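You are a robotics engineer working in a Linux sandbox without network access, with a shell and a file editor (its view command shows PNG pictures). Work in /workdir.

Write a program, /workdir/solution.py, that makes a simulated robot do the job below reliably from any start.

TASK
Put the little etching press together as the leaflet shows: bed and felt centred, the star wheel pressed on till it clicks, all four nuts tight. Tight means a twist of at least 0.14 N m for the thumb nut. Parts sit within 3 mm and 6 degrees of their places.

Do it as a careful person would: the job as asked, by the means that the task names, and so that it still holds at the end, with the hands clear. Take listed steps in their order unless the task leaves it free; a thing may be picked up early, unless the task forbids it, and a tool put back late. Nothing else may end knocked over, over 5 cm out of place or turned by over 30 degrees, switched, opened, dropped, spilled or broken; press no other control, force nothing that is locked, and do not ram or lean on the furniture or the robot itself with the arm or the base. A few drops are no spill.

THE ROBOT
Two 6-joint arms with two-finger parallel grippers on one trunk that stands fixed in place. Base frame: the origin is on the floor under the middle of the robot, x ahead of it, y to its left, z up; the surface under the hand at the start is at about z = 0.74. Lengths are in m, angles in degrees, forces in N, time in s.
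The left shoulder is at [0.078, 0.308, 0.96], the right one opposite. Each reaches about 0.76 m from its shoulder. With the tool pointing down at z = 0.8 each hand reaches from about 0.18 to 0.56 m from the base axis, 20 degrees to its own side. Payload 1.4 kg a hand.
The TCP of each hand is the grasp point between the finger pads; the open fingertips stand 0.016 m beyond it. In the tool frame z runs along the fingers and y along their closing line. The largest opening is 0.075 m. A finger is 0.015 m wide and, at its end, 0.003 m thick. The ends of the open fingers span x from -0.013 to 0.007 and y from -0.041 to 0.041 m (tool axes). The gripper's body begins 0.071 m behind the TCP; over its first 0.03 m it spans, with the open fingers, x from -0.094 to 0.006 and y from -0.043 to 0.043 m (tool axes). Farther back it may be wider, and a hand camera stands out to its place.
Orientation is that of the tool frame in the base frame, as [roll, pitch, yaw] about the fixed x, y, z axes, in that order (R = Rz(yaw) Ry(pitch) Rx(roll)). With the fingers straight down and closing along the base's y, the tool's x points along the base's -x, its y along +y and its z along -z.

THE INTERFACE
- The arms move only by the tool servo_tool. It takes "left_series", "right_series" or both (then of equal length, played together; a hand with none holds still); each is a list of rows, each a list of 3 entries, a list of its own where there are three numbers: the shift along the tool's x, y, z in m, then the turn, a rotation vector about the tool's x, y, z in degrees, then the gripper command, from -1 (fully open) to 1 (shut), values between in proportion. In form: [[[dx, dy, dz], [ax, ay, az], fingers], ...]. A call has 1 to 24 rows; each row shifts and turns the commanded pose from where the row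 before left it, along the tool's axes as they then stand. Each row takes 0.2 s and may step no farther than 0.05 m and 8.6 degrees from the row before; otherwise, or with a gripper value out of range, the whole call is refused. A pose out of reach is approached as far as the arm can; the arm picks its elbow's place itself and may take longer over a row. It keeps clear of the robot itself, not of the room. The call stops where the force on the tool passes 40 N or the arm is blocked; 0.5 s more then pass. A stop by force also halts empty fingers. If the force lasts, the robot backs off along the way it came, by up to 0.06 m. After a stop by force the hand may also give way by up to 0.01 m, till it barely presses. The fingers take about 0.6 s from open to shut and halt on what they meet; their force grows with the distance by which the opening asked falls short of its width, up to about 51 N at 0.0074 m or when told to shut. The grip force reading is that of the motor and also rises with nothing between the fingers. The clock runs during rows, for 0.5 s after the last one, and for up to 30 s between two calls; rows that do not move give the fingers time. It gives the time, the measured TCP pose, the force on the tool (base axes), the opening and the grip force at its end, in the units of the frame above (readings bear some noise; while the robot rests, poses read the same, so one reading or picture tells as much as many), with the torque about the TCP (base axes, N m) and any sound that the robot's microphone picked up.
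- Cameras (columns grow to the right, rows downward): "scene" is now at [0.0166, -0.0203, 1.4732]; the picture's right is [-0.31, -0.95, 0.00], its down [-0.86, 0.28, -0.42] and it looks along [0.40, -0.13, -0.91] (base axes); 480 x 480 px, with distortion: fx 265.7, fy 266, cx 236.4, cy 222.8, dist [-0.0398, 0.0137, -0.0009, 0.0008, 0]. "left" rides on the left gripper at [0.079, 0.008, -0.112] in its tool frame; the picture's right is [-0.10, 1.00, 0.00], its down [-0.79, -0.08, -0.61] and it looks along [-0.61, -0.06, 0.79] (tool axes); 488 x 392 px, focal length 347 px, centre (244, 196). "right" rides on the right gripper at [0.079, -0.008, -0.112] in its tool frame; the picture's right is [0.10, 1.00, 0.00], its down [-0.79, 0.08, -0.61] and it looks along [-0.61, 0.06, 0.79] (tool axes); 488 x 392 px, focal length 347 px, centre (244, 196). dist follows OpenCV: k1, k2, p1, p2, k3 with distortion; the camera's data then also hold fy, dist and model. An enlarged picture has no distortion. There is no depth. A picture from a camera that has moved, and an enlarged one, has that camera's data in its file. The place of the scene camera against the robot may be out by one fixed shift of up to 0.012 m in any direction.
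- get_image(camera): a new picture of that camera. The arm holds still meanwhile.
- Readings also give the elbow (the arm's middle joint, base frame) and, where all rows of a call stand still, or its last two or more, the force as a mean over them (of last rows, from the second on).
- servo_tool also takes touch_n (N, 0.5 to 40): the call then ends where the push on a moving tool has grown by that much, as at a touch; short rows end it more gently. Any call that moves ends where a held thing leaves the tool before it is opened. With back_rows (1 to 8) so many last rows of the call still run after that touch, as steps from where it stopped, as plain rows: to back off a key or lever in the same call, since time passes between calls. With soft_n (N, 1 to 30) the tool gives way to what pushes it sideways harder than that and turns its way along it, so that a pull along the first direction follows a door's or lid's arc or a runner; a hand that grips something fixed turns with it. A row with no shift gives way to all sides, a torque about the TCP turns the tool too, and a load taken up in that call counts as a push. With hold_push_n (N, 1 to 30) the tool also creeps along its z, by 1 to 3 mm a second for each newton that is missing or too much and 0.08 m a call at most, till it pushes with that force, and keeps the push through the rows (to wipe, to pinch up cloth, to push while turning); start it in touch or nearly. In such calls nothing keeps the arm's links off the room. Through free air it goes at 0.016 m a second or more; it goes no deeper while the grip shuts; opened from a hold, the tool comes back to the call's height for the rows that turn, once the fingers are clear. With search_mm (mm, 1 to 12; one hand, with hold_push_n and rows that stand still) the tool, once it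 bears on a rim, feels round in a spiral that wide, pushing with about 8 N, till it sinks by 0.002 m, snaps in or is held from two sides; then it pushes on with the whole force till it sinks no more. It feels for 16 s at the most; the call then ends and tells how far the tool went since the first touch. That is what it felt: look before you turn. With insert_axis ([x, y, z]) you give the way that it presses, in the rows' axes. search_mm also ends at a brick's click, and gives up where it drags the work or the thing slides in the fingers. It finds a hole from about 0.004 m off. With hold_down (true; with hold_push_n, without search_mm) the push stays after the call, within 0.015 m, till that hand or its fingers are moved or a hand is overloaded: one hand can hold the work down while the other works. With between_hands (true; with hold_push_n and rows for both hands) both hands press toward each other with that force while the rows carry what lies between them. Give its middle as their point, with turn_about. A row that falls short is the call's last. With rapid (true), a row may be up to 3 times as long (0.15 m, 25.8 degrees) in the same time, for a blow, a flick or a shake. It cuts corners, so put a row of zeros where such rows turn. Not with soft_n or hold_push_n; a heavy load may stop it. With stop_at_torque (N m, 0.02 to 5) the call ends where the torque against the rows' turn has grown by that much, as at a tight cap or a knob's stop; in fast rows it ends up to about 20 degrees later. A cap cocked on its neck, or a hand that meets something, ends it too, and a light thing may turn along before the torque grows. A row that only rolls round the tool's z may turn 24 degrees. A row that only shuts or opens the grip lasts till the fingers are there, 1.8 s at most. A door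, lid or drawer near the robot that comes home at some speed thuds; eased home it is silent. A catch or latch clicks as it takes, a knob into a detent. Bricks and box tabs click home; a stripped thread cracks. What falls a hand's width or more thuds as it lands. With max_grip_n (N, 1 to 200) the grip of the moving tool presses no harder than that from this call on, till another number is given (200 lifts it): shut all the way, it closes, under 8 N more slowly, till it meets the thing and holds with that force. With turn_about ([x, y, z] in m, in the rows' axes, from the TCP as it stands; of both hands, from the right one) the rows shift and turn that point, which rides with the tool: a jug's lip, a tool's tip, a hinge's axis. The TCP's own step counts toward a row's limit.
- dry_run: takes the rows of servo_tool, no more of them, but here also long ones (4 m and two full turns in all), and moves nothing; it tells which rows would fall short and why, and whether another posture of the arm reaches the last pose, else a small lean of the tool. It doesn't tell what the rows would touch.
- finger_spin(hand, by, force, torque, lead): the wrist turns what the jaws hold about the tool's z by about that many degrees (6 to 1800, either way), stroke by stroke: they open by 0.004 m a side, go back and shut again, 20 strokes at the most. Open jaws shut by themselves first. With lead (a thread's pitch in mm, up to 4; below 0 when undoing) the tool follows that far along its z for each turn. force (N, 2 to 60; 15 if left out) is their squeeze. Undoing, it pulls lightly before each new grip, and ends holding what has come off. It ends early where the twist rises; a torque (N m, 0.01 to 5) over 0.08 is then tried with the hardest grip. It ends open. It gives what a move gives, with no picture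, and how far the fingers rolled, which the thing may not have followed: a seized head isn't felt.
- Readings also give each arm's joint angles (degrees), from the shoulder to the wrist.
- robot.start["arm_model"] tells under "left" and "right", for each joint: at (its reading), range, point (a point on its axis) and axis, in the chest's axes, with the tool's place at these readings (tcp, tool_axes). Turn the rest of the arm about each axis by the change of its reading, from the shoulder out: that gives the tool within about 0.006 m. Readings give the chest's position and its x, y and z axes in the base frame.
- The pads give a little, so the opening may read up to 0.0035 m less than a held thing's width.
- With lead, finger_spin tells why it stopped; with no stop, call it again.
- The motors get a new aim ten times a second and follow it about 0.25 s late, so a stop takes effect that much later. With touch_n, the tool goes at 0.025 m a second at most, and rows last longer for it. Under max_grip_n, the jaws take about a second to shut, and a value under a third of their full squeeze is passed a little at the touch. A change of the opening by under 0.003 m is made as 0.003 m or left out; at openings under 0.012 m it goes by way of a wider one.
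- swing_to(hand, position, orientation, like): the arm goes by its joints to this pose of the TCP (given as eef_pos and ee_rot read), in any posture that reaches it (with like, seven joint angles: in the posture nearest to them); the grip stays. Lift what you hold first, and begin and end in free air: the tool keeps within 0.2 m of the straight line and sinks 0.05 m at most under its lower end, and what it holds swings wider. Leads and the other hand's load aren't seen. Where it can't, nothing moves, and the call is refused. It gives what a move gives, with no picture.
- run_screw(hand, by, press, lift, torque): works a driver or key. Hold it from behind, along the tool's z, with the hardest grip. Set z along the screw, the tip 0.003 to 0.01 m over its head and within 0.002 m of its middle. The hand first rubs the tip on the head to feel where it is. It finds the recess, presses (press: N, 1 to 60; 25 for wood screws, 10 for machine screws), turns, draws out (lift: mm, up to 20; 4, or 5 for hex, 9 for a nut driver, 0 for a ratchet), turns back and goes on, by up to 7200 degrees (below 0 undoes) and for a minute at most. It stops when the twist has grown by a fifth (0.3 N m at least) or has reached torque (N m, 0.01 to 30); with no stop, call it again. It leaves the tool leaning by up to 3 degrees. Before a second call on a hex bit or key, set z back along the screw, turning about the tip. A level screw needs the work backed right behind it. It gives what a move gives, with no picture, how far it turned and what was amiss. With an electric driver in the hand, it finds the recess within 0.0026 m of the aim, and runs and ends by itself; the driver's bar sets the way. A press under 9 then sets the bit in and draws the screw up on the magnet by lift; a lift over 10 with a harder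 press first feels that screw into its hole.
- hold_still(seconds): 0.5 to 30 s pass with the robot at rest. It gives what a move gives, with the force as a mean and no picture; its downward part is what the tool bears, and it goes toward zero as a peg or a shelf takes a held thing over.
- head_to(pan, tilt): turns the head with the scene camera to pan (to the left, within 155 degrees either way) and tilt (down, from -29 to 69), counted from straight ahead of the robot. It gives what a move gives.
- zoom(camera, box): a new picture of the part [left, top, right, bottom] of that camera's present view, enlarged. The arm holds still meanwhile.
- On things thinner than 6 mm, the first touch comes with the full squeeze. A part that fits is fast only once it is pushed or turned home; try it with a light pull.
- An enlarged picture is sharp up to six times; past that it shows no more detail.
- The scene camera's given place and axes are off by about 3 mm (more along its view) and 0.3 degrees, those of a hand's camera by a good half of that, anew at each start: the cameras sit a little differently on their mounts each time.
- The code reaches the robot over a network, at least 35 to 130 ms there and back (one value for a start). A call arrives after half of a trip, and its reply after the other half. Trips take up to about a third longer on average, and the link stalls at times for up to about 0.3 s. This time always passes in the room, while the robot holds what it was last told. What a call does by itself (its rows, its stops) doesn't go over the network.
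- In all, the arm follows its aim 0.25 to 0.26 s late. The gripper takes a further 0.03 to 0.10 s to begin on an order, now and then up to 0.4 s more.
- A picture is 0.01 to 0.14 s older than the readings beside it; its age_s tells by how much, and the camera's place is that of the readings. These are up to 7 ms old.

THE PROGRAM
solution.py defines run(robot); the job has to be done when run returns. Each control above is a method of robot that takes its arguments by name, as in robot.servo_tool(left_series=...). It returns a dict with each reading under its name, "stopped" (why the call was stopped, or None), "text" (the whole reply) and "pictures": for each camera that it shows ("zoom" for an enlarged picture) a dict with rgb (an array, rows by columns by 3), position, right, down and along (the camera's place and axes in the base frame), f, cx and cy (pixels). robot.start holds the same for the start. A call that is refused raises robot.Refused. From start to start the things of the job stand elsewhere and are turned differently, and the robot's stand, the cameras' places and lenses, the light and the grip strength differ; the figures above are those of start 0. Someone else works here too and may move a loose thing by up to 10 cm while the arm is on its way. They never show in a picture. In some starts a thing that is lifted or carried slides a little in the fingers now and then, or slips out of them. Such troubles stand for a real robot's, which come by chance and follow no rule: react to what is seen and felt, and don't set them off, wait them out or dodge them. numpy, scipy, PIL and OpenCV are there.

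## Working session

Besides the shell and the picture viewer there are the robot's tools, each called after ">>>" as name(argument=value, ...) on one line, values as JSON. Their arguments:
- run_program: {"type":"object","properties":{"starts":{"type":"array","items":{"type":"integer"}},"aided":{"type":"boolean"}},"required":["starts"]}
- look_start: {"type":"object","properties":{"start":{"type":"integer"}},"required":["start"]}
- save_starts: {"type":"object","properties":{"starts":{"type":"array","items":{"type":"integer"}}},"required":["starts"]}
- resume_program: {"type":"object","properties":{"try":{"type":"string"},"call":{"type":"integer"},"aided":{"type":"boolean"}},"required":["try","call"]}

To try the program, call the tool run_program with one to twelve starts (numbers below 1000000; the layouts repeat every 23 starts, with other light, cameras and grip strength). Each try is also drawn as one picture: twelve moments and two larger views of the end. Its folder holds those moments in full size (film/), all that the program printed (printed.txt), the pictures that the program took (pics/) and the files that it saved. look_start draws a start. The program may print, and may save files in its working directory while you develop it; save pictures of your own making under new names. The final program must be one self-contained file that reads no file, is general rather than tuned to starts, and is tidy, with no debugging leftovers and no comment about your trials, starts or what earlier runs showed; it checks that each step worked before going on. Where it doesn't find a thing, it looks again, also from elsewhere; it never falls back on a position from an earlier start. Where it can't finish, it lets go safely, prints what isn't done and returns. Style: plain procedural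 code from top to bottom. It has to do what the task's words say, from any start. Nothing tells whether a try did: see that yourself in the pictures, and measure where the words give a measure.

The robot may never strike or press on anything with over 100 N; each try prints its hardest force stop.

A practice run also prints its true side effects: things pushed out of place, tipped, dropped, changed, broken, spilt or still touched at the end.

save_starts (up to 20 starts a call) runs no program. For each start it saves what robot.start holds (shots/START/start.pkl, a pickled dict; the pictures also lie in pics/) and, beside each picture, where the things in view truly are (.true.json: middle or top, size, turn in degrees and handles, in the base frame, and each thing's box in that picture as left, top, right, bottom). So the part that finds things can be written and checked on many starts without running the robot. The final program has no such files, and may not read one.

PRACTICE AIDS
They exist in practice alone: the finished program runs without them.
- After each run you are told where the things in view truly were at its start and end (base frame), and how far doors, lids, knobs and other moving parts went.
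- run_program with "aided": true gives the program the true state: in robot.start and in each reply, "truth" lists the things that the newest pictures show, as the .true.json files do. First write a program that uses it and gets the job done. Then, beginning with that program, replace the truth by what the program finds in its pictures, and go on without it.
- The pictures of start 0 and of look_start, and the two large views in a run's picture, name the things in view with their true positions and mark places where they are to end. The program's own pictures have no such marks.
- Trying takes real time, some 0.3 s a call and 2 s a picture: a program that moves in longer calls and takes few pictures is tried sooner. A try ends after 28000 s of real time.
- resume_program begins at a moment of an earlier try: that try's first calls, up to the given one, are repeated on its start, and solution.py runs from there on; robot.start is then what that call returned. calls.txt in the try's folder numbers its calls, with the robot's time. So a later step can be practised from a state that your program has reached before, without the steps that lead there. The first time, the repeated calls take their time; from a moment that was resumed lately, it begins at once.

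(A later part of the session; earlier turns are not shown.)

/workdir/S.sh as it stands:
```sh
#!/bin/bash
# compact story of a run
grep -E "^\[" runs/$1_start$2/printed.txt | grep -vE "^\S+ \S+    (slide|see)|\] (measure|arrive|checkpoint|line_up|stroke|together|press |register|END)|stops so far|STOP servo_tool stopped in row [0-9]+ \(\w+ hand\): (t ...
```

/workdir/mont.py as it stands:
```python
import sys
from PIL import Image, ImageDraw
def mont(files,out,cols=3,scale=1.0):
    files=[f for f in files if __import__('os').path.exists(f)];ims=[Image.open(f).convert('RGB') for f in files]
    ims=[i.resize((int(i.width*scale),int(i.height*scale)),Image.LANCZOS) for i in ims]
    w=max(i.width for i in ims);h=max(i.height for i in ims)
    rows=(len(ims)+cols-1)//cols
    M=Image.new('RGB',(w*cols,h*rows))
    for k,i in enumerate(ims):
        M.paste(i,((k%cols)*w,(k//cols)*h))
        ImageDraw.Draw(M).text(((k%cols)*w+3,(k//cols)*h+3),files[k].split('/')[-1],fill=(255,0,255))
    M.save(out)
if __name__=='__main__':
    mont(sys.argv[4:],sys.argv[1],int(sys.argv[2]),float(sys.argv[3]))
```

```bash
cd /workdir; cat src/65* src/75*
```

```text
# ---------------------------------------------------------------- getting to know the place

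# A hand's camera sees best this far above its axis, clear of the fingers.
ABOVE_FINGERS = 13


def parts_of(kind):
    return [part for part in world.parts if part.kind == kind]


def list_parts():
    for kind in LOOKS:
        for _ in SEATS.get(kind, [None]):
            world.parts.append(add_body(np.eye(4), six(1, 1), kind=kind, shape=SHAPES[kind], found=False,
                                        sought=False, doubtful=False, dead_ends=[], seated=False, number=None,
                                        twists=[], drags=[], tight=False))
    world.base = world.parts[0]


def overview():
    """A sharp view from the head of all that the arms can reach."""
    return panorama(np.array(list(itertools.product(range(230, 811, 29), range(-640, 621, 30), (740, 860))), float))


def survey():
    """Find the table, the parts and whatever else stands about."""
    world.fixtures, world.red = [], np.zeros((2, 2))
    for part in world.parts:
        part.found = False
    for arm in world.arms:
        park(arm)
    view = world.overview = overview()
    map_table(view)
    search(view, world.parts[:3])
    if not world.base.found:
        raise Trouble('the base is not to be found')
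    map_clutter(view, 'white grey black', 25000)
    search(view, world.parts)
    map_clutter(view, 'blue red brown brass grey white black', 5000)
    note_red_mark(view)
    world.racks = [(part.shape, where(part)) for part in world.parts if part.found and part.kind in RACKED]


def note_red_mark(view):
    """Count the red and all visible pixels at the two places where the base's mark may be."""
    T, C = where(world.base), where(view.camera)
    for count, side in zip(world.red, (-1, 1)):
        points = apply(T, np.array([[x, side * 51, z] for x in range(-24, 25, 3) for z in (5, 6.5, 8)]))
        facing = side * T[:3, 1] @ unit(spot(C) - points[0])
        uv = pixels(view, apply(inverse(C), points)).astype(int)
        seen = in_sight(points, spot(C), screens(world.base, view)) & ((uv >= 0) & (uv < view.size)).all(1)
        count += max(facing - 0.1, 0) * np.array([tinted(view, 'red brown')[uv[seen, 1], uv[seen, 0]].sum(), seen.sum()])


def settle_red_side():
    """Turn the base's frame so that its red mark is on the side of -y; say whether that is certain."""
    votes = 3 * world.red[:, 0] - world.red[:, 1]
    if votes[1] > votes[0]:
        world.base.T, world.red = world.base.T @ turn(Z, 180), world.red[::-1].copy()
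    return abs(votes[0] - votes[1]) > 8


def heading_to(arm, point):
    way = point - SHOULDER * [1, arm.side, 1]
    return np.arctan2(way[..., 1], way[..., 0]) / RAD


def vantage(arm, point, distance, aside=0.0, pitch=0.0, room=25):
    """A free pose of the tool whose camera looks at a point, as near as can be to the distance and turn asked."""
    changes = np.array(list(itertools.product((0, 30, 60, 100, 150), range(-60, 61, 15), range(-50, 51, 10))), float)
    changes = changes[np.argsort(norm(changes * [0.4, 0.6, 1]))]
    tools = pointing(heading_to(arm, point) + aside + changes[:, 1], pitch + changes[:, 2])
    cameras = tools @ arm.camera.T @ turn(X, ABOVE_FINGERS)
    tools = shift(point - (distance + changes[:, :1]) * cameras[:, :3, 2] - spot(cameras)) @ tools
    tools = tools[leeway(arm, tools) > 6][:150]
    free = np.flatnonzero(room_along(arm, solve(arm, tools), room + 1) > room) if len(tools) else []
    if not len(free):
        raise Trouble(f'no place for the {arm.name} hand to look from')
    return tools[free[0]]


def calibrate(arm):
    """Learn an arm's errors by looking at the base and at the parts around it from several sides."""
    good = 0
    for distance, aside, pitch in ((330, 0, 0), (260, 45, 15), (260, -45, -10), (300, 20, 25), (300, -20, 10)):
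        travel(arm, vantage(arm, spot(where(world.base), 60 * Z), distance, aside, pitch, 30 if good else 60))
        view = world.view = zoom(arm.camera, np.zeros(2), arm.camera.size)
        if sight(world.base, view):
            good += 1
            note_red_mark(view)
            for part in world.parts[1:]:
                if part.found and try_fit(part, view).amount > 60:
                    sight(part, view, 0.62)
        if good == 3:
            return
    raise Trouble(f'the {arm.name} hand does not see the base')


def missing():
    return [part for part in world.parts if not part.found]


def surroundings(poses):
    """A sharp view from the head of what lies around some poses."""
    around = np.array(list(itertools.product(range(-156, 157, 26), range(-156, 157, 26), (TABLE, TABLE + 120))), float)
    return panorama(np.concatenate([around + spot(T) * [1, 1, 0] for T in poses]))


def follow_base(view):
    """See whether the base, with all that is on it, has been pushed to another place nearby; if so, take that."""
    base, was = world.base, world.base.T
    stays, best = try_fit(base, view, six((2, 0.01), (0.01, 1))), Record(score=0.0, T=was)
    if stays.score > 0.55 or stays.amount < 100:
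        return False
    for yaw, mm in [(yaw, 45) for yaw in range(-30, 31, 5)] + [(0, 4)]:
        base.T = nudge(was, np.r_[0 * Z, yaw * Z]) if mm > 4 else best.T
        found = fit(base.shape, base.T, np.diag(six((mm, 0.5), (0.05, 3)) ** 2), view, screens(base, view), 4)
        best = max(best, found, key=lambda fitted: fitted.score)
    base.T = was
    if best.score < max(0.55, stays.score + 0.15):
        return False
    restart(base, best.T, six((3, 0.3), (0.05, 2)))
    sight(base, view)
    return True


def review(view):
    """Check that the loose parts in a view are where they are thought to be, and search it for the lost ones."""
    if view.camera is world.scene:
        follow_base(view)
    for part in world.parts[bool(mounted()):]:
        if part.found and part.on is None:
            whole = edge_samples(part.shape, where(part), view, where(view.camera), []).weights.sum()
            if whole > 30 and not sight(part, view) and part.last.amount > 0.6 * whole and in_view(part, view):
                part.found = False
    search_seats(view)
    search(view, world.parts)
    search(view, world.parts, 0.64, True)


def search_seats(view):
    """Look whether a lost part that is due next has fallen onto its place on the press, or part of the way there."""
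    due = [kind for kind in SEATS if open_seats(kind)][:1]
    for part in [part for part in missing() if part.kind in due and world.base.found]:
        spins = turn(Z, np.arange(0, 90, 15) if part.kind == 'wheel' else [0])
        heights = shift(np.arange(0, ENTRY[part.kind] + 3, 6)[:, None] * way_out(part.kind))
        poses = np.concatenate([where(world.base) @ heights @ SEATS[part.kind][number] @ spin
                                for number in open_seats(part.kind) for spin in spins])
        things, best = screens(part, view), (0.6, None)
        for T in poses:
            taken = any(twin.found and alike(part.kind, where(twin), T, 9, 180) for twin in parts_of(part.kind))
            found = NOTHING if taken else fit(part.shape, T, np.diag(six(2, 3) ** 2), view, things, 1)
            if found.amount > 25 and found.score > best[0]:
                best = max(best, (found.score * np.sqrt(min(1, colour_share(part, found.T, view) / 0.7)), found.T),
                           key=lambda pair: pair[0])
        if best[1] is not None:
            restart(part, best[1], six(2, 3))
            part.found, part.sought = sight(part, view), False


def in_view(part, view):
    uv = pixels(view, apply(inverse(where(view.camera)) @ where(part), part.shape.corners))
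    return ((uv > 0) & (uv < view.size)).all() and view.rgb[uv[:, 1].astype(int), uv[:, 0].astype(int)].max(1).all()


def find_missing():
    """Look for newly lost parts: from the head where they last were, then everywhere, then with the hands."""
    def lost():
        return [part for part in missing() if not part.sought]

    if not lost():
        return
    for arm in world.arms:
        park(arm)
    poses = [where(part) for part in lost() if where(part)[2, 3] > 0]
    if poses:
        review(surroundings(poses))
    if lost():
        review(overview())
    places = [spot(T) for T in poses + [where(board) for board in world.boards]]
    places += [spot(where(world.base), x * X) for x in (60, -60)]
    for aside, place in itertools.product((0, 50, -50), places):
        for arm in sorted(world.arms, key=lambda arm: -arm.side * place[1]):
            if lost() and not arm.load:
                try:
                    travel(arm, vantage(arm, np.r_[place[:2], TABLE], 300, aside, -10, 40))
                except Trouble:
                    continue
                review(zoom(arm.camera, np.zeros(2), arm.camera.size))
                park(arm)
    for part in missing():
        part.sought = True


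def get_ready():
    """Find everything, and learn the errors of both arms."""
    survey()
    for arm in world.arms:
        use(arm)
        calibrate(arm)
    settle_red_side()
    map_table(world.overview)


# ---------------------------------------------------------------- taking and letting go

SQUEEZE = dict(felt=6, nut=25)


def lifted(T, height):
    return shift(height * Z) @ T


def use(arm):
    """Get the other arm out of the way."""
    if not other(arm).load:
        park(other(arm))


def hover_above(arm, tool, opening, least=20):
    """The lowest pose so far over a pose of the tool that it, and what it holds, keeps well clear of everything."""
    heights = np.arange(0, 186, 5)
    poses, things = lifted(tool, heights[:, None]), obstacles(arm)
    room = clearance(gripper_shape(round(opening)), poses, things, 12)
    if arm.load:
        room = np.minimum(room, clearance(arm.load.shape, poses @ arm.load.T, things, 12))
    margins = leeway(arm, poses)
    in_reach = np.minimum.accumulate(margins) > min(1, margins[0] - 1)
    return poses[np.where(in_reach, room + 10 * heights.clip(max=least), -np.inf).argmax()]


def opening_for(arm, tool, width):
    """How wide to open at a pose of the tool, so as to be about as far from the part as from what is next to it."""
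    openings = np.minimum(width + np.array([6, 8, 11, 14, 18]), WIDEST).round().astype(int)
    things = obstacles(arm)
    rooms = [min(apart(gripper_shape(w), tool[None], shape, T, 9)[0] for shape, T in things) for w in openings]
    return openings[np.argmax(rooms)]


def note_bump(pick):
    """Remember where the fingertips were when a grasp failed."""
    world.bumps += list(fingertips(pick.arm.tool, pick.span).reshape(2, 2, 3).mean(0))


def come_down(arm, goal):
    """Bring the tool to a pose below it, feeling its way if that is far; False if it is held up."""
    height = spot(arm.tool)[2] - spot(goal)[2]
    if height > 10:
        steer(arm, lifted(goal, height), 1.5)
        if feel_toward(arm, goal, 8, 14):
            return False
    slide(arm, goal)
    return True


def back_off(part, pick):
    """Take the open fingers up from something that they have met on their way to a part."""
    note_bump(pick)
    slide(pick.arm, hover_above(pick.arm, pick.arm.tool, pick.arm.opening))
    loosen(part, six((3, 1), (2, 5)))
    return False


def reach_for(part, pick):
    """Bring the open fingers round a part; False if it is not where it was expected."""
    arm, planned = pick.arm, where(part)

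    def target():
        return (where(part) if part is world.base else nearest_twin(part.kind, where(part), planned)) @ pick.hold

    use(arm)
    opening = opening_for(arm, target(), pick.span)
    set_fingers(arm, opening)
    travel(arm, hover_above(arm, target(), opening))
    if part is not world.base:
        loosen(part, six((2, 1), (1, 2)))
    if not look(arm.camera, [part]):
        part.found = part.seated
        search(zoom(arm.camera, np.zeros(2), arm.camera.size), [part], 0.66)
        world.phantoms.append(spot(planned))
        return False
    if not alike(part.kind, where(part), planned, 14, 12) or leeway(arm, target()) < 0:
        return False
    poses = shift(np.arange(8, spot(arm.tool)[2] - spot(target())[2] + 9, 2.)[:, None] * Z) @ target()
    room = clearance(gripper_shape(round(pick.width - 4)), poses, [(part.shape, where(part))], 5)
    over = 8 + 2 * (np.flatnonzero(room < 4).max(initial=-1) + 1)
    run_up = plan_run_up(arm, target(), Z)
    if not come_down(arm, lifted(target(), over + 14)):
        return back_off(part, pick)
    arrive(arm, lifted(target(), over + 4), run_up)
    look(arm.camera, [part])
    for _ in range(3):
        if arrive(arm, lifted(target(), over - 2), run_up) < 1:
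            break
    if feel_toward(arm, target(), 3):
        return back_off(part, pick)
    steer(arm, target(), 1.8, 1)
    pick.closing = (target() @ inverse(pick.hold) @ pick.square)[:3, 1]
    pick.middle = spot(target() @ inverse(pick.hold) @ pick.square, PINCH)
    return True


def grip(part, pick):
    """Take hold of a part; False if that did not work."""
    arm = pick.arm
    if not reach_for(part, pick):
        return False
    opening = arm.opening
    set_fingers(arm, 0, max_grip_n=SQUEEZE.get(part.kind, 200))
    if not -7 < arm.opening - pick.width < 3:
        note_bump(pick)
        set_fingers(arm, opening)
        slide(arm, hover_above(arm, arm.tool, opening))
        loosen(part, six((5, 1), (3, 10)))
        return False
    attach(part, arm)
    arm.load, arm.width, arm.gripped = part, pick.width, arm.opening
    if part is not world.base:
        middle = spot(inverse(arm.tool), pick.middle)
        part.T = shift(middle * [1, 0, 1]) @ turn(swing(arm.tool[:3, :3].T @ pick.closing, Y)) @ shift(-middle) @ part.T
    loosen(part, np.array([0.8, 1.2, 0.8, 2, 2, 2]))
    return True


def let_go(arm, onto, spare=8):
    """Open the fingers a little; the part stays on the base or (None) in the room."""
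    relax(arm)
    part, arm.load = arm.load, None
    attach(part, onto)
    loosen(part, six(1.5, 2))
    set_fingers(arm, min(arm.width + spare, WIDEST))


def withdraw(arm):
    """Take a hand up until it is well clear; empty fingers first go back along themselves where that is freer."""
    steps = np.arange(3, 31, 3)[:, None]
    up, back = (room_along(arm, solve(arm, shift(steps * way) @ arm.tool), 3, False).min() for way in (Z, -arm.tool[:3, 2]))
    if back > up + 1 and not arm.load:
        slide(arm, arm.tool @ shift(-25 * Z), 8)
    slide(arm, hover_above(arm, arm.tool, arm.opening, 30), 6 if arm.load else 8)


def take(part, pick):
    """Grip a part, lift it and see how it sits in the fingers; False if that did not work."""
    if not grip(part, pick):
        return False
    part.source = where(part)
    withdraw(pick.arm)
    unsettle(pick.arm)
    look(pick.arm.camera, [part])
    return True


def put_down(arm, T):
    """Set the load down on the table or a board, at about the pose T."""
    part = arm.load
    travel(arm, lifted(T, 25) @ inverse(part.T))
    look(arm.camera, [part])
    T = nearest_twin(part.kind, T, where(part))
    slide(arm, lifted(T, 8) @ inverse(part.T))
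    feel_toward(arm, lifted(T, -4) @ inverse(part.T), 2)
    let_go(arm, None)
    withdraw(arm)
    rest = lying(part.kind, fallen(part, where(part)))[0]
    racked = part.kind in RACKED and spot(where(part))[2] > spot(rest)[2] + 5 and over_board(rest)
    restart(part, where(part) if racked else rest, six((4, 2 if racked else 0.5), (2, 6)))
    part.found = bool(look(arm.camera, [part]))


def shunned_by_base():
    """The room round the base, as shapes and poses, in which nothing is to be put down."""
    return [(make_shape([box(-135, 135, -125, 85, 0, 150)], 50), where(world.base))]


def set_aside(part, shunned, B, most=np.inf):
    """Try to move a loose part to a free place from which it can best be taken to the base at B.

    False if there is no way to do so that costs less than most.
    """
    places = free_places(part, shunned)
    if not len(places):
        return False
    part.dead_ends.append(where(part))
    onward = onward_costs(part, places, B)
    best = Record(cost=most, pick=None)
    for pick in detour_picks(part, places, onward)[:16]:
        plan = place_plan(pick.arm, part, pick.square, pick.width, places, onward) if pick.cost < best.cost - 3 else None
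        if plan and max(pick.cost, pick.own + plan.cost) < best.cost:
            best = Record(cost=max(pick.cost, pick.own + plan.cost), pick=pick)
    if best.pick and take(part, best.pick):
        put_away(best.pick.arm, places, onward)
    return bool(best.pick)


def put_away(arm, places, onward):
    """Put the load down at the best of the places, or else where it came from."""
    plan = place_plan(arm, arm.load, inverse(arm.load.T), arm.width, places, onward)
    put_down(arm, plan.T if plan else arm.load.source)


def stow(arm):
    """Put the load down where it can best be taken up again."""
    places = free_places(arm.load, shunned_by_base())
    if not len(places):
        return put_down(arm, arm.load.source)
    put_away(arm, places, onward_costs(arm.load, places, where(world.base)))


def loose_parts():
    return [part for part in world.parts[1:] if part.found and part.on is None]


def take_costs(part, places):
    """The cost of reaching a part at each of the places, whatever lies around it."""
    index = np.arange(len(grasps(part.kind).costs))
    return np.min([lying_costs(arm, part.kind, places, index).min(1) for arm in world.arms], axis=0)


def descent(opening, tools):
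    """The gripper's shape, and its poses on the way down to these."""
    return gripper_shape(round(opening)), np.concatenate([lifted(tools, height) for height in (0, 15, 35)])


def open_picks(part, B):
    """Ways to take a part, best straight to its seat, if no other loose ones lay around; each with the room that it needs."""
    T, found = where(part), []
    for arm in world.arms:
        for costs in (seat_costs(arm, part.kind, open_seats(part.kind)[0], B), NO_WAY + grasps(part.kind).costs):
            found += picks(arm, part, T, costs, 60, loose_parts())
    return [Record(cost=pick.cost, room=[descent(pick.span + 7, T @ pick.hold[None])]) for pick in found]


def hooks(part):
    """Ways to swing an end of a long, flat part nearer with the shut fingers behind it, each with the room that it needs."""
    T, found = where(part), []
    level = inverse(T) @ shift(spot(T)) @ turn(Z, yaw_of(T))
    corners = apply(inverse(level), part.shape.corners)
    half, floor = corners.max(0), ground(spot(T)[None])[0] - spot(T)[2]
    finger_room = make_shape([box(-22, 22, -half[1] - 14, half[1] + 14, -half[2], half[2])], 20)
    for end, side, angle in itertools.product(SIGNS, SIGNS, (27, 36, 45)):
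        pivot = shift(-0.55 * end * half[0] * X)
        path = level @ pivot @ turn(Z, -end * side * np.linspace(0, angle, angle // 2)) @ inverse(pivot)
        swings = path @ inverse(level)
        likely = T @ swings[-3:-2]
        nearer = spot(T)[0] - spot(likely[0])[0]
        if nearer <= 0:
            continue
        cost = min(onward_costs(part, likely, where(world.base))[0], 20 + take_costs(part, likely)[0]) + angle / 8 - nearer / 20
        room = [(part.shape, T @ swings[::-3]), (finger_room, T @ path[-1:] @ shift(end * (half[0] - 22) * X))]
        edge = corners[side * corners[:, 1] > half[1] - 1, 2].max()
        low = max(min(half[2] - 6.5, edge - 3), floor + 1.5)
        for arm, lean, roll in itertools.product(world.arms, range(10, 51, 10), (0, 90, -90)):
            tip = [end * (half[0] - 14), side * (half[1] + 2.5 + (edge - low) * np.tan(lean * RAD)), low]
            tools = path @ shift(tip) @ pointing(90 * side, lean) @ shift([-3 if roll else -7, 0, -16]) @ turn(Z, roll)
            reach = reach_cost(arm, T @ tools, [25 * Z]).max()
            if reach < np.inf and clearance(gripper_shape(0), T @ tools[::2], obstacles(arm, loose_parts())).min() > 0.3:
                found.append(Record(arm=arm, tools=tools, swing=swings[-1], room=room + [descent(0, T @ tools[::4])],
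                                    cost=cost + reach + lean / 20 + 4 * bool(roll)))
    return found


def draw_nearer(part, hook):
    """Swing a flat part that is out of reach toward the robot, unless it is not where it was expected."""
    arm, planned = hook.arm, where(part)
    use(arm)
    set_fingers(arm, 0, max_grip_n=15)
    travel(arm, lifted(planned @ hook.tools[0], 25))
    for height in (14, 8):
        loosen(part, six((2, 1), (1, 2)))
        part.found = bool(look(arm.camera, [part]))
        if not part.found or not alike(part.kind, where(part), planned, 14, 12):
            return
        T = nearest_twin(part.kind, where(part), planned)
        steer(arm, lifted(T @ hook.tools[0], height))
    feel_toward(arm, T @ hook.tools[0], 3)
    follow(arm, T @ hook.tools[1:], touch_n=14)
    withdraw(arm)
    restart(part, T @ hook.swing, six(10, 10))
    part.found = False


def lying_in(room):
    """The loose parts that lie in a room, which is given as shapes with their poses."""
    return [part for part in loose_parts() if any(apart(shape, poses, part.shape, where(part), 5).min() < 3 for shape, poses in room)]


def work_free(part, shunned, B, waiting):
    """Set a part aside, or draw it nearer, or do so to one that hinders this and is not waiting; False if nothing works."""
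    far = part.kind in RAISED and take_costs(part, where(part)[None])[0] > 4
    if set_aside(part, shunned, B, 55 if far else NO_WAY):
        return True
    plans, tried = hooks(part) if far else open_picks(part, B), list(waiting)
    for plan in plans:
        plan.hinderers = [neighbour for neighbour in lying_in(plan.room) if neighbour is not part]
        plan.cost += sum(30 if neighbour in waiting else 10 for neighbour in plan.hinderers)
    plans.sort(key=lambda plan: plan.cost)
    for plan in itertools.takewhile(lambda plan: plan.hinderers, plans):
        for neighbour in plan.hinderers:
            if neighbour not in tried and len(waiting) < 2:
                tried.append(neighbour)
                if work_free(neighbour, shunned + [(shape, T) for shape, poses in plan.room for T in poses], B, waiting + [part]):
                    return True
    free = [plan for plan in plans if far and not plan.hinderers]
    if not free and set_aside(part, shunned, B):
        return True
    if far and plans:
        draw_nearer(part, (free or plans)[0])
    return far and bool(plans)


def get_at(parts, shunned, B):
    """Do the next thing toward setting one of some parts aside; if there is none, have them looked for anew."""
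    if not any(work_free(part, shunned, B, []) for part in parts):
        world.phantoms += [spot(where(part)) for part in parts if part.doubtful]
        for part in parts:
            part.found = False
        raise Trouble(f'no way to take the {parts[0].kind}')
```

```bash
cd /workdir; R=runs/044_start38; python3 mont.py /tmp/a.png 3 1 $R/v_0445_scene_wheel.jpg $R/v_0468_scene_wheel.jpg $R/v_0474_scene_wheel.jpg $R/v_0467_right_wheel.jpg $R/v_0473_right_wheel.jpg $R/v_0477_right_wheel.jpg; ls $R; cat src/40*
```

```text
calls.txt
ck_0030.pkl
ck_0143.pkl
ck_0303.pkl
ck_0336.pkl
ck_0370.pkl
ck_0410.pkl
ck_0479.pkl
ck_0491.pkl
ck_0497.pkl
ck_0501.pkl
ck_0505.pkl
ck_0509.pkl
film
film.png
pics
printed.txt
solution.py
v_0037_left_base.jpg
v_0040_left_base.jpg
v_0054_left_base.jpg
v_0055_scene_base.jpg
v_0059_left_nut.jpg
v_0062_left_nut.jpg
v_0067_left_nut.jpg
v_0070_left_nut.jpg
v_0076_left_nut.jpg
v_0080_left_base.jpg
v_0083_left_base.jpg
v_0090_right_base.jpg
v_0093_right_base.jpg
v_0109_right_base.jpg
v_0110_scene_base.jpg
v_0116_left_cheek.jpg
v_0119_left_cheek.jpg
v_0125_left_cheek.jpg
v_0127_left_cheek.jpg
v_0129_left_cheek.jpg
v_0130_scene_cheek.jpg
v_0132_left_cheek.jpg
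v_0133_scene_cheek.jpg
v_0137_left_cheek.jpg
v_0138_scene_cheek.jpg
v_0142_left_cheek.jpg
v_0143_scene_cheek.jpg
v_0146_left_cheek.jpg
v_0149_left_cheek.jpg
v_0156_left_cheek.jpg
v_0159_left_cheek.jpg
v_0161_left_cheek.jpg
v_0162_scene_cheek.jpg
v_0164_left_cheek.jpg
v_0165_scene_cheek.jpg
v_0168_left_cheek.jpg
v_0169_scene_cheek.jpg
v_0171_left_cheek.jpg
v_0172_scene_cheek.jpg
v_0175_left_cheek.jpg
v_0177_right_cheek.jpg
v_0180_left_cheek.jpg
v_0181_scene_cheek.jpg
v_0183_left_cheek.jpg
v_0184_scene_cheek.jpg
v_0188_left_cheek.jpg
v_0189_scene_cheek.jpg
v_0191_left_cheek.jpg
v_0192_scene_cheek.jpg
v_0195_left_cheek.jpg
v_0197_left_cheek.jpg
v_0198_scene_cheek.jpg
v_0200_left_cheek.jpg
v_0201_scene_cheek.jpg
v_0204_left_cheek.jpg
v_0205_scene_cheek.jpg
v_0208_left_cheek.jpg
v_0210_left_cheek.jpg
v_0211_scene_cheek.jpg
v_0213_left_cheek.jpg
v_0214_scene_cheek.jpg
v_0216_left_cheek.jpg
v_0217_scene_cheek.jpg
v_0220_left_cheek.jpg
v_0222_left_cheek.jpg
v_0223_scene_cheek.jpg
v_0225_left_cheek.jpg
v_0226_scene_cheek.jpg
v_0229_left_cheek.jpg
v_0230_scene_cheek.jpg
v_0233_left_cheek.jpg
v_0235_left_cheek.jpg
v_0236_scene_cheek.jpg
v_0238_left_cheek.jpg
v_0239_scene_cheek.jpg
v_0243_left_cheek.jpg
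v_0244_scene_cheek.jpg
v_0246_left_cheek.jpg
v_0247_scene_cheek.jpg
v_0250_left_cheek.jpg
v_0252_left_cheek.jpg
v_0253_scene_cheek.jpg
v_0255_left_cheek.jpg
v_0256_scene_cheek.jpg
v_0260_left_cheek.jpg
v_0261_scene_cheek.jpg
v_0263_left_cheek.jpg
v_0264_scene_cheek.jpg
v_0267_left_cheek.jpg
v_0269_right_cheek.jpg
v_0272_left_cheek.jpg
v_0273_scene_cheek.jpg
v_0275_left_cheek.jpg
v_0276_scene_cheek.jpg
v_0280_left_cheek.jpg
v_0281_scene_cheek.jpg
v_0283_left_cheek.jpg
v_0284_scene_cheek.jpg
v_0287_left_cheek.jpg
v_0289_left_cheek.jpg
v_0290_scene_cheek.jpg
v_0292_left_cheek.jpg
v_0293_scene_cheek.jpg
v_0297_left_cheek.jpg
v_0298_scene_cheek.jpg
v_0302_left_cheek.jpg
v_0303_scene_cheek.jpg
v_0307_left_guide.jpg
v_0310_left_guide.jpg
v_0315_left_guide.jpg
v_0318_left_guide.jpg
v_0320_left_guide.jpg
v_0321_scene_guide.jpg
v_0323_left_guide.jpg
v_0324_scene_guide.jpg
v_0327_left_guide.jpg
v_0328_scene_guide.jpg
v_0330_left_guide.jpg
v_0331_scene_guide.jpg
v_0335_left_guide.jpg
v_0336_scene_guide.jpg
v_0340_left_guide.jpg
v_0343_left_guide.jpg
v_0349_left_guide.jpg
v_0351_left_guide.jpg
v_0353_left_guide.jpg
v_0354_scene_guide.jpg
v_0356_left_guide.jpg
v_0357_scene_guide.jpg
v_0361_left_guide.jpg
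v_0362_scene_guide.jpg
v_0364_left_guide.jpg
v_0365_scene_guide.jpg
v_0369_left_guide.jpg
v_0370_scene_guide.jpg
v_0376_right_drive.jpg
v_0379_right_drive.jpg
v_0384_right_drive.jpg
v_0387_right_drive.jpg
v_0389_right_drive.jpg
v_0390_scene_drive.jpg
v_0392_right_drive.jpg
v_0393_scene_drive.jpg
v_0396_right_drive.jpg
v_0397_scene_drive.jpg
v_0400_right_drive.jpg
v_0401_scene_drive.jpg
v_0403_right_drive.jpg
v_0404_scene_drive.jpg
v_0409_right_drive.jpg
v_0410_scene_drive.jpg
v_0414_right_wheel.jpg
v_0417_right_wheel.jpg
v_0422_right_wheel.jpg
v_0426_right_wheel.jpg
v_0428_right_wheel.jpg
v_0429_scene_wheel.jpg
v_0431_right_wheel.jpg
v_0432_scene_wheel.jpg
v_0438_right_wheel.jpg
v_0439_scene_wheel.jpg
v_0444_right_wheel.jpg
v_0445_scene_wheel.jpg
v_0449_left_cheek.jpg
v_0467_right_wheel.jpg
v_0468_scene_wheel.jpg
v_0473_right_wheel.jpg
v_0474_scene_wheel.jpg
v_0477_right_wheel.jpg
v_0483_right_wheel.jpg
v_0486_right_wheel.jpg


# ---------------------------------------------------------------- what is known, and how well

world = Record(robot=None, cov=np.zeros((0, 0)), bodies=[], parts=[], fixtures=[], boards=[], arms=[], scene=None,
               base=None, table=None, racks=[], bumps=[], phantoms=[], hauls=0, clicked=False,
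               dice=np.random.default_rng(0))

USUAL_LOAD = np.array([0, 9, 5, 0.4, 0, 0])
PLAY = np.array([0.17, 0.06, 0.04, 0.05, 0.1, 0.08])
WANDER = np.array([0.05, 0.07, 0.07, 0.1, 0.1, 0.1])


def claim(sigmas):
    """Add unknowns with these standard deviations to the filter and return their indices."""
    count = len(world.cov)
    world.cov = np.pad(world.cov, (0, len(sigmas)))
    world.cov[count:, count:] = np.diag(np.square(sigmas))
    return slice(count, count + len(sigmas))


def six(mm, degrees):
    """Standard deviations of a pose; each argument is one number, or a pair for level and upright."""
    return np.concatenate([np.broadcast_to(v, 2)[[0, 0, 1]] for v in (mm, degrees)]).astype(float)


def add_body(T, sigmas, on=None, **more):
    """A rigid body with pose T in the frame of what it is on: an arm, another body or (None) the room."""
    body = Record(T=T, on=on, slot=claim(sigmas), **more)
    world.bodies.append(body)
    return body


def is_arm(thing):
    return hasattr(thing, 'side')


def error_terms(arm, u, play):
    """A joint is off by a constant, by its sag, by its play and by a wandering rest: the four factors."""
    return np.stack([1 + 0 * u, gravity_load(arm, u) - USUAL_LOAD, play + 0 * u, 1 + 0 * u], axis=-2)


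def joint_error(arm, u, play=0):
    return (error_terms(arm, u, play) * arm.error).sum(-2)


def true_joints(arm):
    return arm.read + joint_error(arm, arm.read, arm.play)


def where(thing):
    """The pose of a body, or of an arm's tool, in the room."""
    if thing is None:
        return np.eye(4)
    return thing.tool if is_arm(thing) else where(thing.on) @ thing.T


def both(R):
    return np.kron(np.eye(2), R[:3, :3])


def lever(offset):
    """How a point at an offset shifts and turns with a nudge."""
    L = np.eye(6)
    L[:3, 3:] = np.cross(np.eye(3), offset).T * RAD
    return L


def sway(thing, point):
    """How a point riding on a thing shifts and turns with each unknown of the filter."""
    J = np.zeros((6, len(world.cov)))
    if thing is None:
        return J
    if is_arm(thing):
        frames = links(thing, true_joints(thing))
        axes = [T[:3, :3] @ axis for T, axis in zip(frames, JOINT_AXES)]
        screws = np.array([np.r_[np.cross(a, point - spot(T)) * RAD, a] for T, a in zip(frames, axes)]).T
        J[:, thing.slot] = np.hstack([screws * term for term in error_terms(thing, thing.read, thing.play)])
        return J
    J[:, thing.slot] = lever(point - spot(where(thing))) @ both(where(thing.on))
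    return J + sway(thing.on, point)


def absorb(H, information, pull):
    """Kalman update with a measurement of H @ unknowns, given by its information matrix and vector."""
    cross = world.cov @ H.T
    gain = cross @ np.linalg.inv(np.eye(len(H)) + information @ H @ cross)
    change = gain @ pull
    world.cov = world.cov - gain @ information @ cross.T
    world.cov = (world.cov + world.cov.T) / 2
    for body in world.bodies:
        body.T = nudge(body.T, change[body.slot])
    for arm in world.arms:
        arm.error += change[arm.slot].reshape(4, 6)
        arm.tool = forward(arm, true_joints(arm))


def spread(body, sigmas):
    """The covariance of a body's pose if it shifts, and turns about its middle or the fingers, by sigmas."""
    pivot = PINCH if is_arm(body.on) else spot(body.T, (body.shape.low + body.shape.high) / 2)
    L = lever(spot(body.T) - pivot) * sigmas
    return L @ L.T


def assume(body, T, sigmas):
    """Take it as measured that a body has the pose T on what it is on."""
    information = np.linalg.inv(spread(body, sigmas))
    absorb(np.eye(len(world.cov))[body.slot], information, information @ between(body.T, T))


def loosen(body, sigmas):
    """Allow for the body having moved."""
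    world.cov[body.slot, body.slot] += spread(body, sigmas)


def unsettle(arm):
    """Allow for the joints having given way, unread, to a new load."""
    rest = slice(arm.slot.stop - 6, arm.slot.stop)
    world.cov[rest, rest] += np.diag(WANDER ** 2)


def attach(body, holder):
    """From now on the body rides on holder."""
    T = where(body)
    F = both(where(holder)).T @ (sway(body, spot(T)) - sway(holder, spot(T)))
    rows = F @ world.cov
    rows[:, body.slot] = rows @ F.T
    world.cov[body.slot, :], world.cov[:, body.slot] = rows, rows.T
    body.T, body.on = inverse(where(holder)) @ T, holder


def restart(body, T, sigmas, holder=None):
    """Forget where a body was, and begin anew from a pose in the room."""
    world.cov[body.slot, :] = world.cov[:, body.slot] = 0
    body.T, body.on = inverse(where(holder)) @ T, holder
    loosen(body, sigmas)


def note_joints(arm, u):
    """Follow the arm to new joint readings."""
    change = u - arm.read
    play = np.clip(arm.play + change / PLAY, -1, 1)
    keep = np.exp(-np.abs(change).max() / 25)
    rest = slice(arm.slot.stop - 6, arm.slot.stop)
    world.cov[rest, :] *= keep
    world.cov[:, rest] *= keep
    world.cov[rest, rest] += np.diag((1 - keep ** 2) * WANDER ** 2 + (0.15 * PLAY * (play - arm.play)) ** 2)
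    arm.error[3] *= keep
    arm.read, arm.play = u, play
    arm.tool = forward(arm, true_joints(arm))


def tool_reading(reply, arm):
    T = shift(np.array(reply[arm.name + '_eef_pos']) * 1000)
    T[:3, :3] = Rotation.from_euler('xyz', reply[arm.name + '_ee_rot'], degrees=True).as_matrix()
    return T


def camera_reading(picture):
    U, _, V = np.linalg.svd(np.c_[picture['right'], picture['down'], picture['along']])
    return frame(np.array(picture['position']) * 1000, *(U @ V).T)


def add_camera(name, picture, T, sigmas, on=None):
    height, width = picture['rgb'].shape[:2]
    return add_body(T, sigmas, on, name=name, given=T, size=np.array([width, height]), f=picture['f'],
                    centre=np.array([picture['cx'], picture['cy']]), barrel=picture.get('dist', [0, 0])[:2])


def wake(robot):
    """Set up the arms and cameras from the first readings."""
    world.robot = robot
    pictures = robot.start['pictures']
    world.scene = add_camera('scene', pictures['scene'], camera_reading(pictures['scene']), six(7, 0.4))
    for name, side in (('left', 1), ('right', -1)):
        sigmas = np.r_[2, 2.5, 2, 3, 1.5, 2.5, 0, 0.25, 0.25, 0.3, 0.3, 0.3, 0.04 + 0 * PLAY, WANDER]
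        arm = Record(name=name, side=side, slot=claim(sigmas), error=np.zeros((4, 6)), play=np.zeros(6), load=None,
                     opening=robot.start[name + '_opening'] * 1000, fingers=-1.0, force=np.zeros(3), barred=[])
        arm.error[2] = -PLAY
        arm.aim = tool_reading(robot.start, arm)
        arm.read = solve(arm, arm.aim)
        arm.tool = arm.aim
        arm.camera = add_camera(name, pictures[name], inverse(arm.aim) @ camera_reading(pictures[name]),
                                six(1.5, 0.25), arm)
        world.arms.append(arm)
```

View /tmp/a.png

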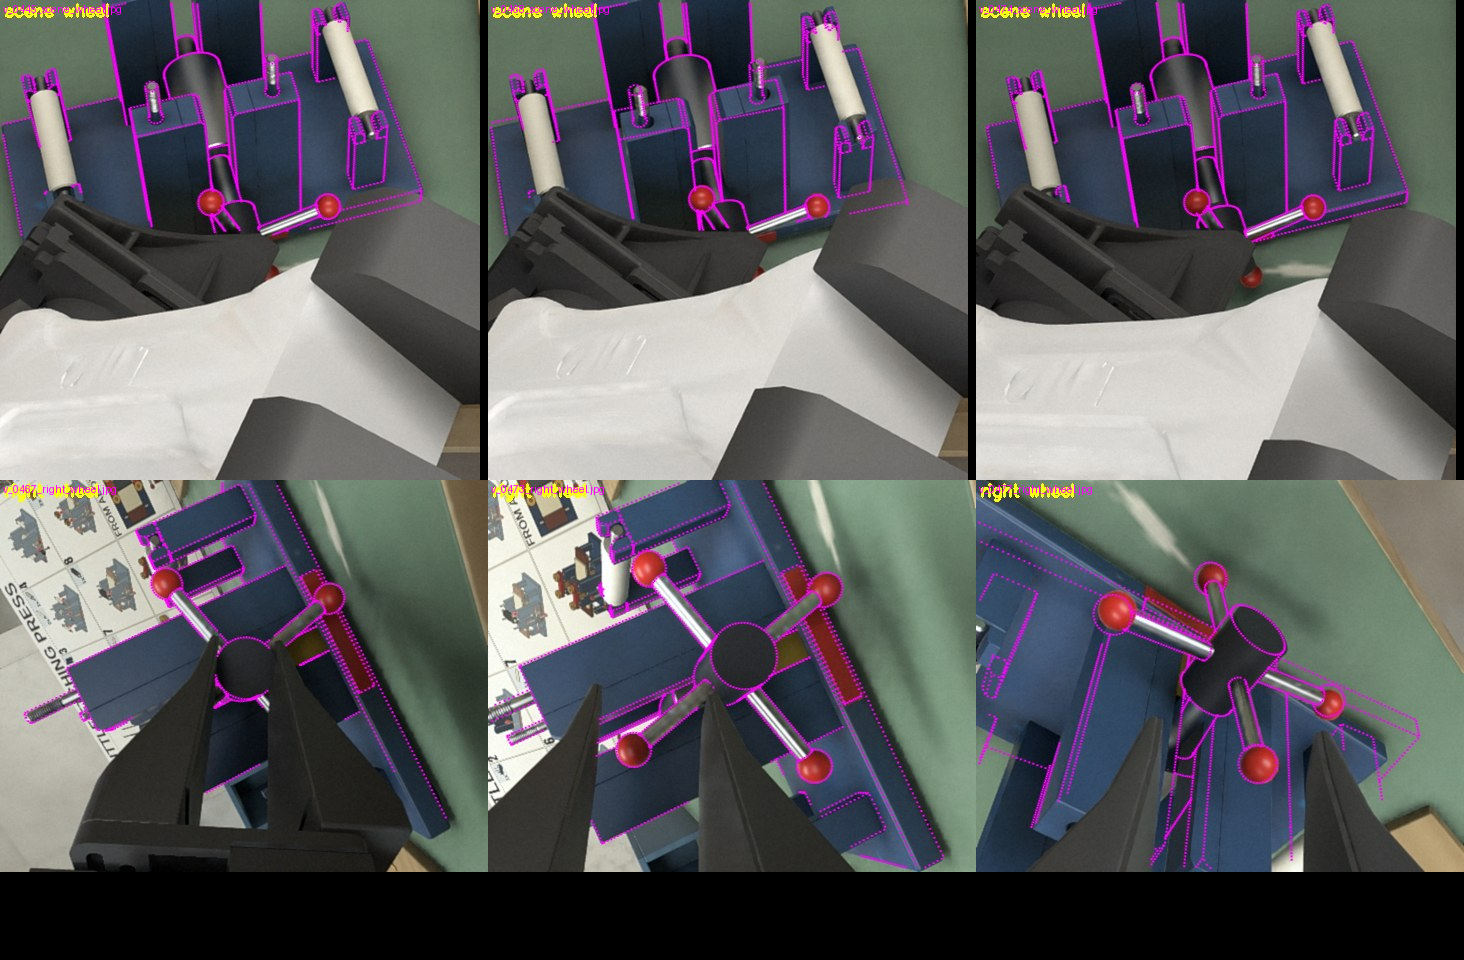

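```bash
cd /workdir; for s in 28 29 31 32 35 38; do R=runs/044_start$s; echo $s $(stat -c %y $R/ck_00* | sort | head -1 | cut -c12-19) $(stat -c %y $R/ck_* | sort | tail -1 | cut -c12-19) $(tail -1 $R/printed.txt | cut -c1-80); done; sed -n '470,480p' runs/044_start38/calls.txt | cut -c1-200; ./S.sh 044 32 | cut -c1-150 | head -90
```

```text
28 10:10:59 11:25:41 [1718 t3339] cpu 338 rss 691
29 10:10:54 11:43:46 [2268 t4428] cpu 1307 rss 561
31 10:10:44 11:32:38 [1639 t3148] cpu 233 rss 484
32 10:10:46 10:28:30 [520 t986] cpu 259 rss 636
35 10:11:10 10:22:19 [322 t601] cpu 75 rss 530
38 10:11:04 10:28:35 [509 t819] cpu 147 rss 396
470 759.3 s servo_tool
471 761.0 s servo_tool
472 762.6 s servo_tool
473 762.7 s zoom
474 763.5 s zoom
475 770.3 s servo_tool
476 772.3 s servo_tool
477 772.4 s zoom
478 779.0 s servo_tool
479 781.6 s servo_tool
480 783.9 s servo_tool
[34 t54] [[ 0. 0. ]
[34 t54] better_stances [([464., 70., 15.]), array([470., 70., 30.])] 
[47 t113] grip base left True cost 4.4 open 9.9 hold [ 79. 35. 56. -0. -160. -0.] lean 20 
[57 t127] haul miss [-2.9 -7.5 -0. 0. -0. 0.2] 
[57 t127] better_stances [([464., 70., 15.]), array([470., 70., 30.])] 
[66 t148] grip nut left True cost 8.6 open 22.5 hold [ -0. -1. 16. -110. 143. 0.] lean 1 
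[77 t167] put_down [ 504. 508. 747. -0. -0. -150.] 
[77 t167] set_aside True nut [ 504. 509. 747. -0. 0. -150.] cpu5
[77 t167] better_stances [([464., 70., 15.]), array([470., 70., 30.])] 
[87 t189] grip base left True cost 5.9 open 9.9 hold [ 74. 35. 63. 0. 170. 0.] lean 10 
[100 t214] grip base right True cost 7.1 open 9.9 hold [-86. -35. 58. 0. 120. -0.] lean 60 
[114 t236] haul miss [ 8.9 7.2 -0.1 0. -0. -1. ] 
[114 t236] better_stances [] 
[125 t265] grip cheek left True cost 2.7 open 32.2 hold [-23. 7. 109. 104. 104. -38.] lean 40 
[138 t284] enter True side 0 miss [ -0.7 0.7 -126.6 0.1 0.4 -0.1] 
[144 t287] lower False drop 0.0 miss [ -0.6 -0.8 -121.8 -4.5 0. 0.2] 
[160 t316] enter True side 0 miss [ -0.9 -0.8 -128.1 0.1 0.3 -0. ] 
[164 t323] lower True drop 0.0 miss [ 0.2 -0. -0.3 -0.3 0.2 -0.3] 
[169 t328] release 0 [('cheek', ([-0.4, 0.6, 0.5, 0.2, -0.1, -0.8]))] 
[173 t334] grip cheek left False cost 3.1 open 37.3 hold [-23. 7. 109. 104. 104. -38.] lean 42 
[179 t342] follow_base False [463. 63. 744. -0. 0. 16.] 
[194 t342] follow_base False [463. 63. 744. -0. 0. 16.] 
[269 t616] grip cheek left False cost 2.4 open 37.3 hold [-23. 6. 110. 110. 110. -30.] lean 28 
[275 t624] follow_base False [461. 61. 744. -0. 0. 15.] 
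[290 t624] follow_base False [461. 61. 744. -0. 0. 15.] 
[305 t685] grip cheek left False cost 2.9 open 37.3 hold [ 23. 7. 109. 104. 104. -38.] lean 40 
[311 t695] follow_base False [462. 61. 744. -0. 0. 16.] 
[326 t695] follow_base False [462. 61. 744. -0. 0. 16.] 
[404 t977] grip cheek left False cost 2.9 open 37.3 hold [ 23. 7. 109. 104. 104. -38.] lean 40 
[410 t986] follow_base False [462. 60. 744. 0. 0. 15.] 
[425 t986] follow_base False [462. 60. 744. 0. 0. 15.] 
[425 t986] set_aside False cheek [ 744. -524. 806. -16. -112. 52.] 
[425 t986] set_aside False cheek [ 744. -524. 806. -16. -112. 52.] 
[425 t986] TROUBLE no way to take the cheek 
[429 t986] follow_base False [462. 60. 744. 0. 0. 15.] 
[444 t986] follow_base False [462. 60. 744. 0. 0. 15.] 
[444 t986] set_aside False cheek [ 745. -525. 804. -16. -112. 52.] 
[444 t986] set_aside False cheek [ 745. -525. 804. -16. -112. 52.] 
[444 t986] TROUBLE no way to take the cheek 
[448 t986] follow_base False [462. 60. 744. 0. 0. 15.] 
[463 t986] follow_base False [462. 60. 744. 0. 0. 15.] 
[463 t986] set_aside False cheek [ 744. -521. 809. -14. -116. 54.] 
[463 t986] set_aside False cheek [ 744. -521. 809. -14. -116. 54.] 
[463 t986] TROUBLE no way to take the cheek 
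[467 t986] follow_base False [462. 60. 744. 0. 0. 15.] 
[482 t986] follow_base False [462. 60. 744. 0. 0. 15.] 
[482 t986] set_aside False cheek [ 738. -522. 809. -14. -116. 54.] 
[482 t986] set_aside False cheek [ 738. -522. 809. -14. -116. 54.] 
[482 t986] TROUBLE no way to take the cheek 
[486 t986] follow_base False [462. 60. 744. 0. 0. 15.] 
[501 t986] follow_base False [462. 60. 744. 0. 0. 15.] 
[501 t986] set_aside False cheek [ 742. -522. 808. -14. -116. 54.] 
[501 t986] set_aside False cheek [ 742. -522. 808. -14. -116. 54.] 
[501 t986] TROUBLE no way to take the cheek 
[505 t986] follow_base False [462. 60. 744. 0. 0. 15.] 
[520 t986] follow_base False [462. 60. 744. 0. 0. 15.] 
[520 t986] set_aside False cheek [ 746. -525. 804. -16. -112. 52.] 
[520 t986] set_aside False cheek [ 746. -525. 804. -16. -112. 52.] 
[520 t986] TROUBLE no way to take the cheek 
[520 t986] cpu 259 rss 636
```

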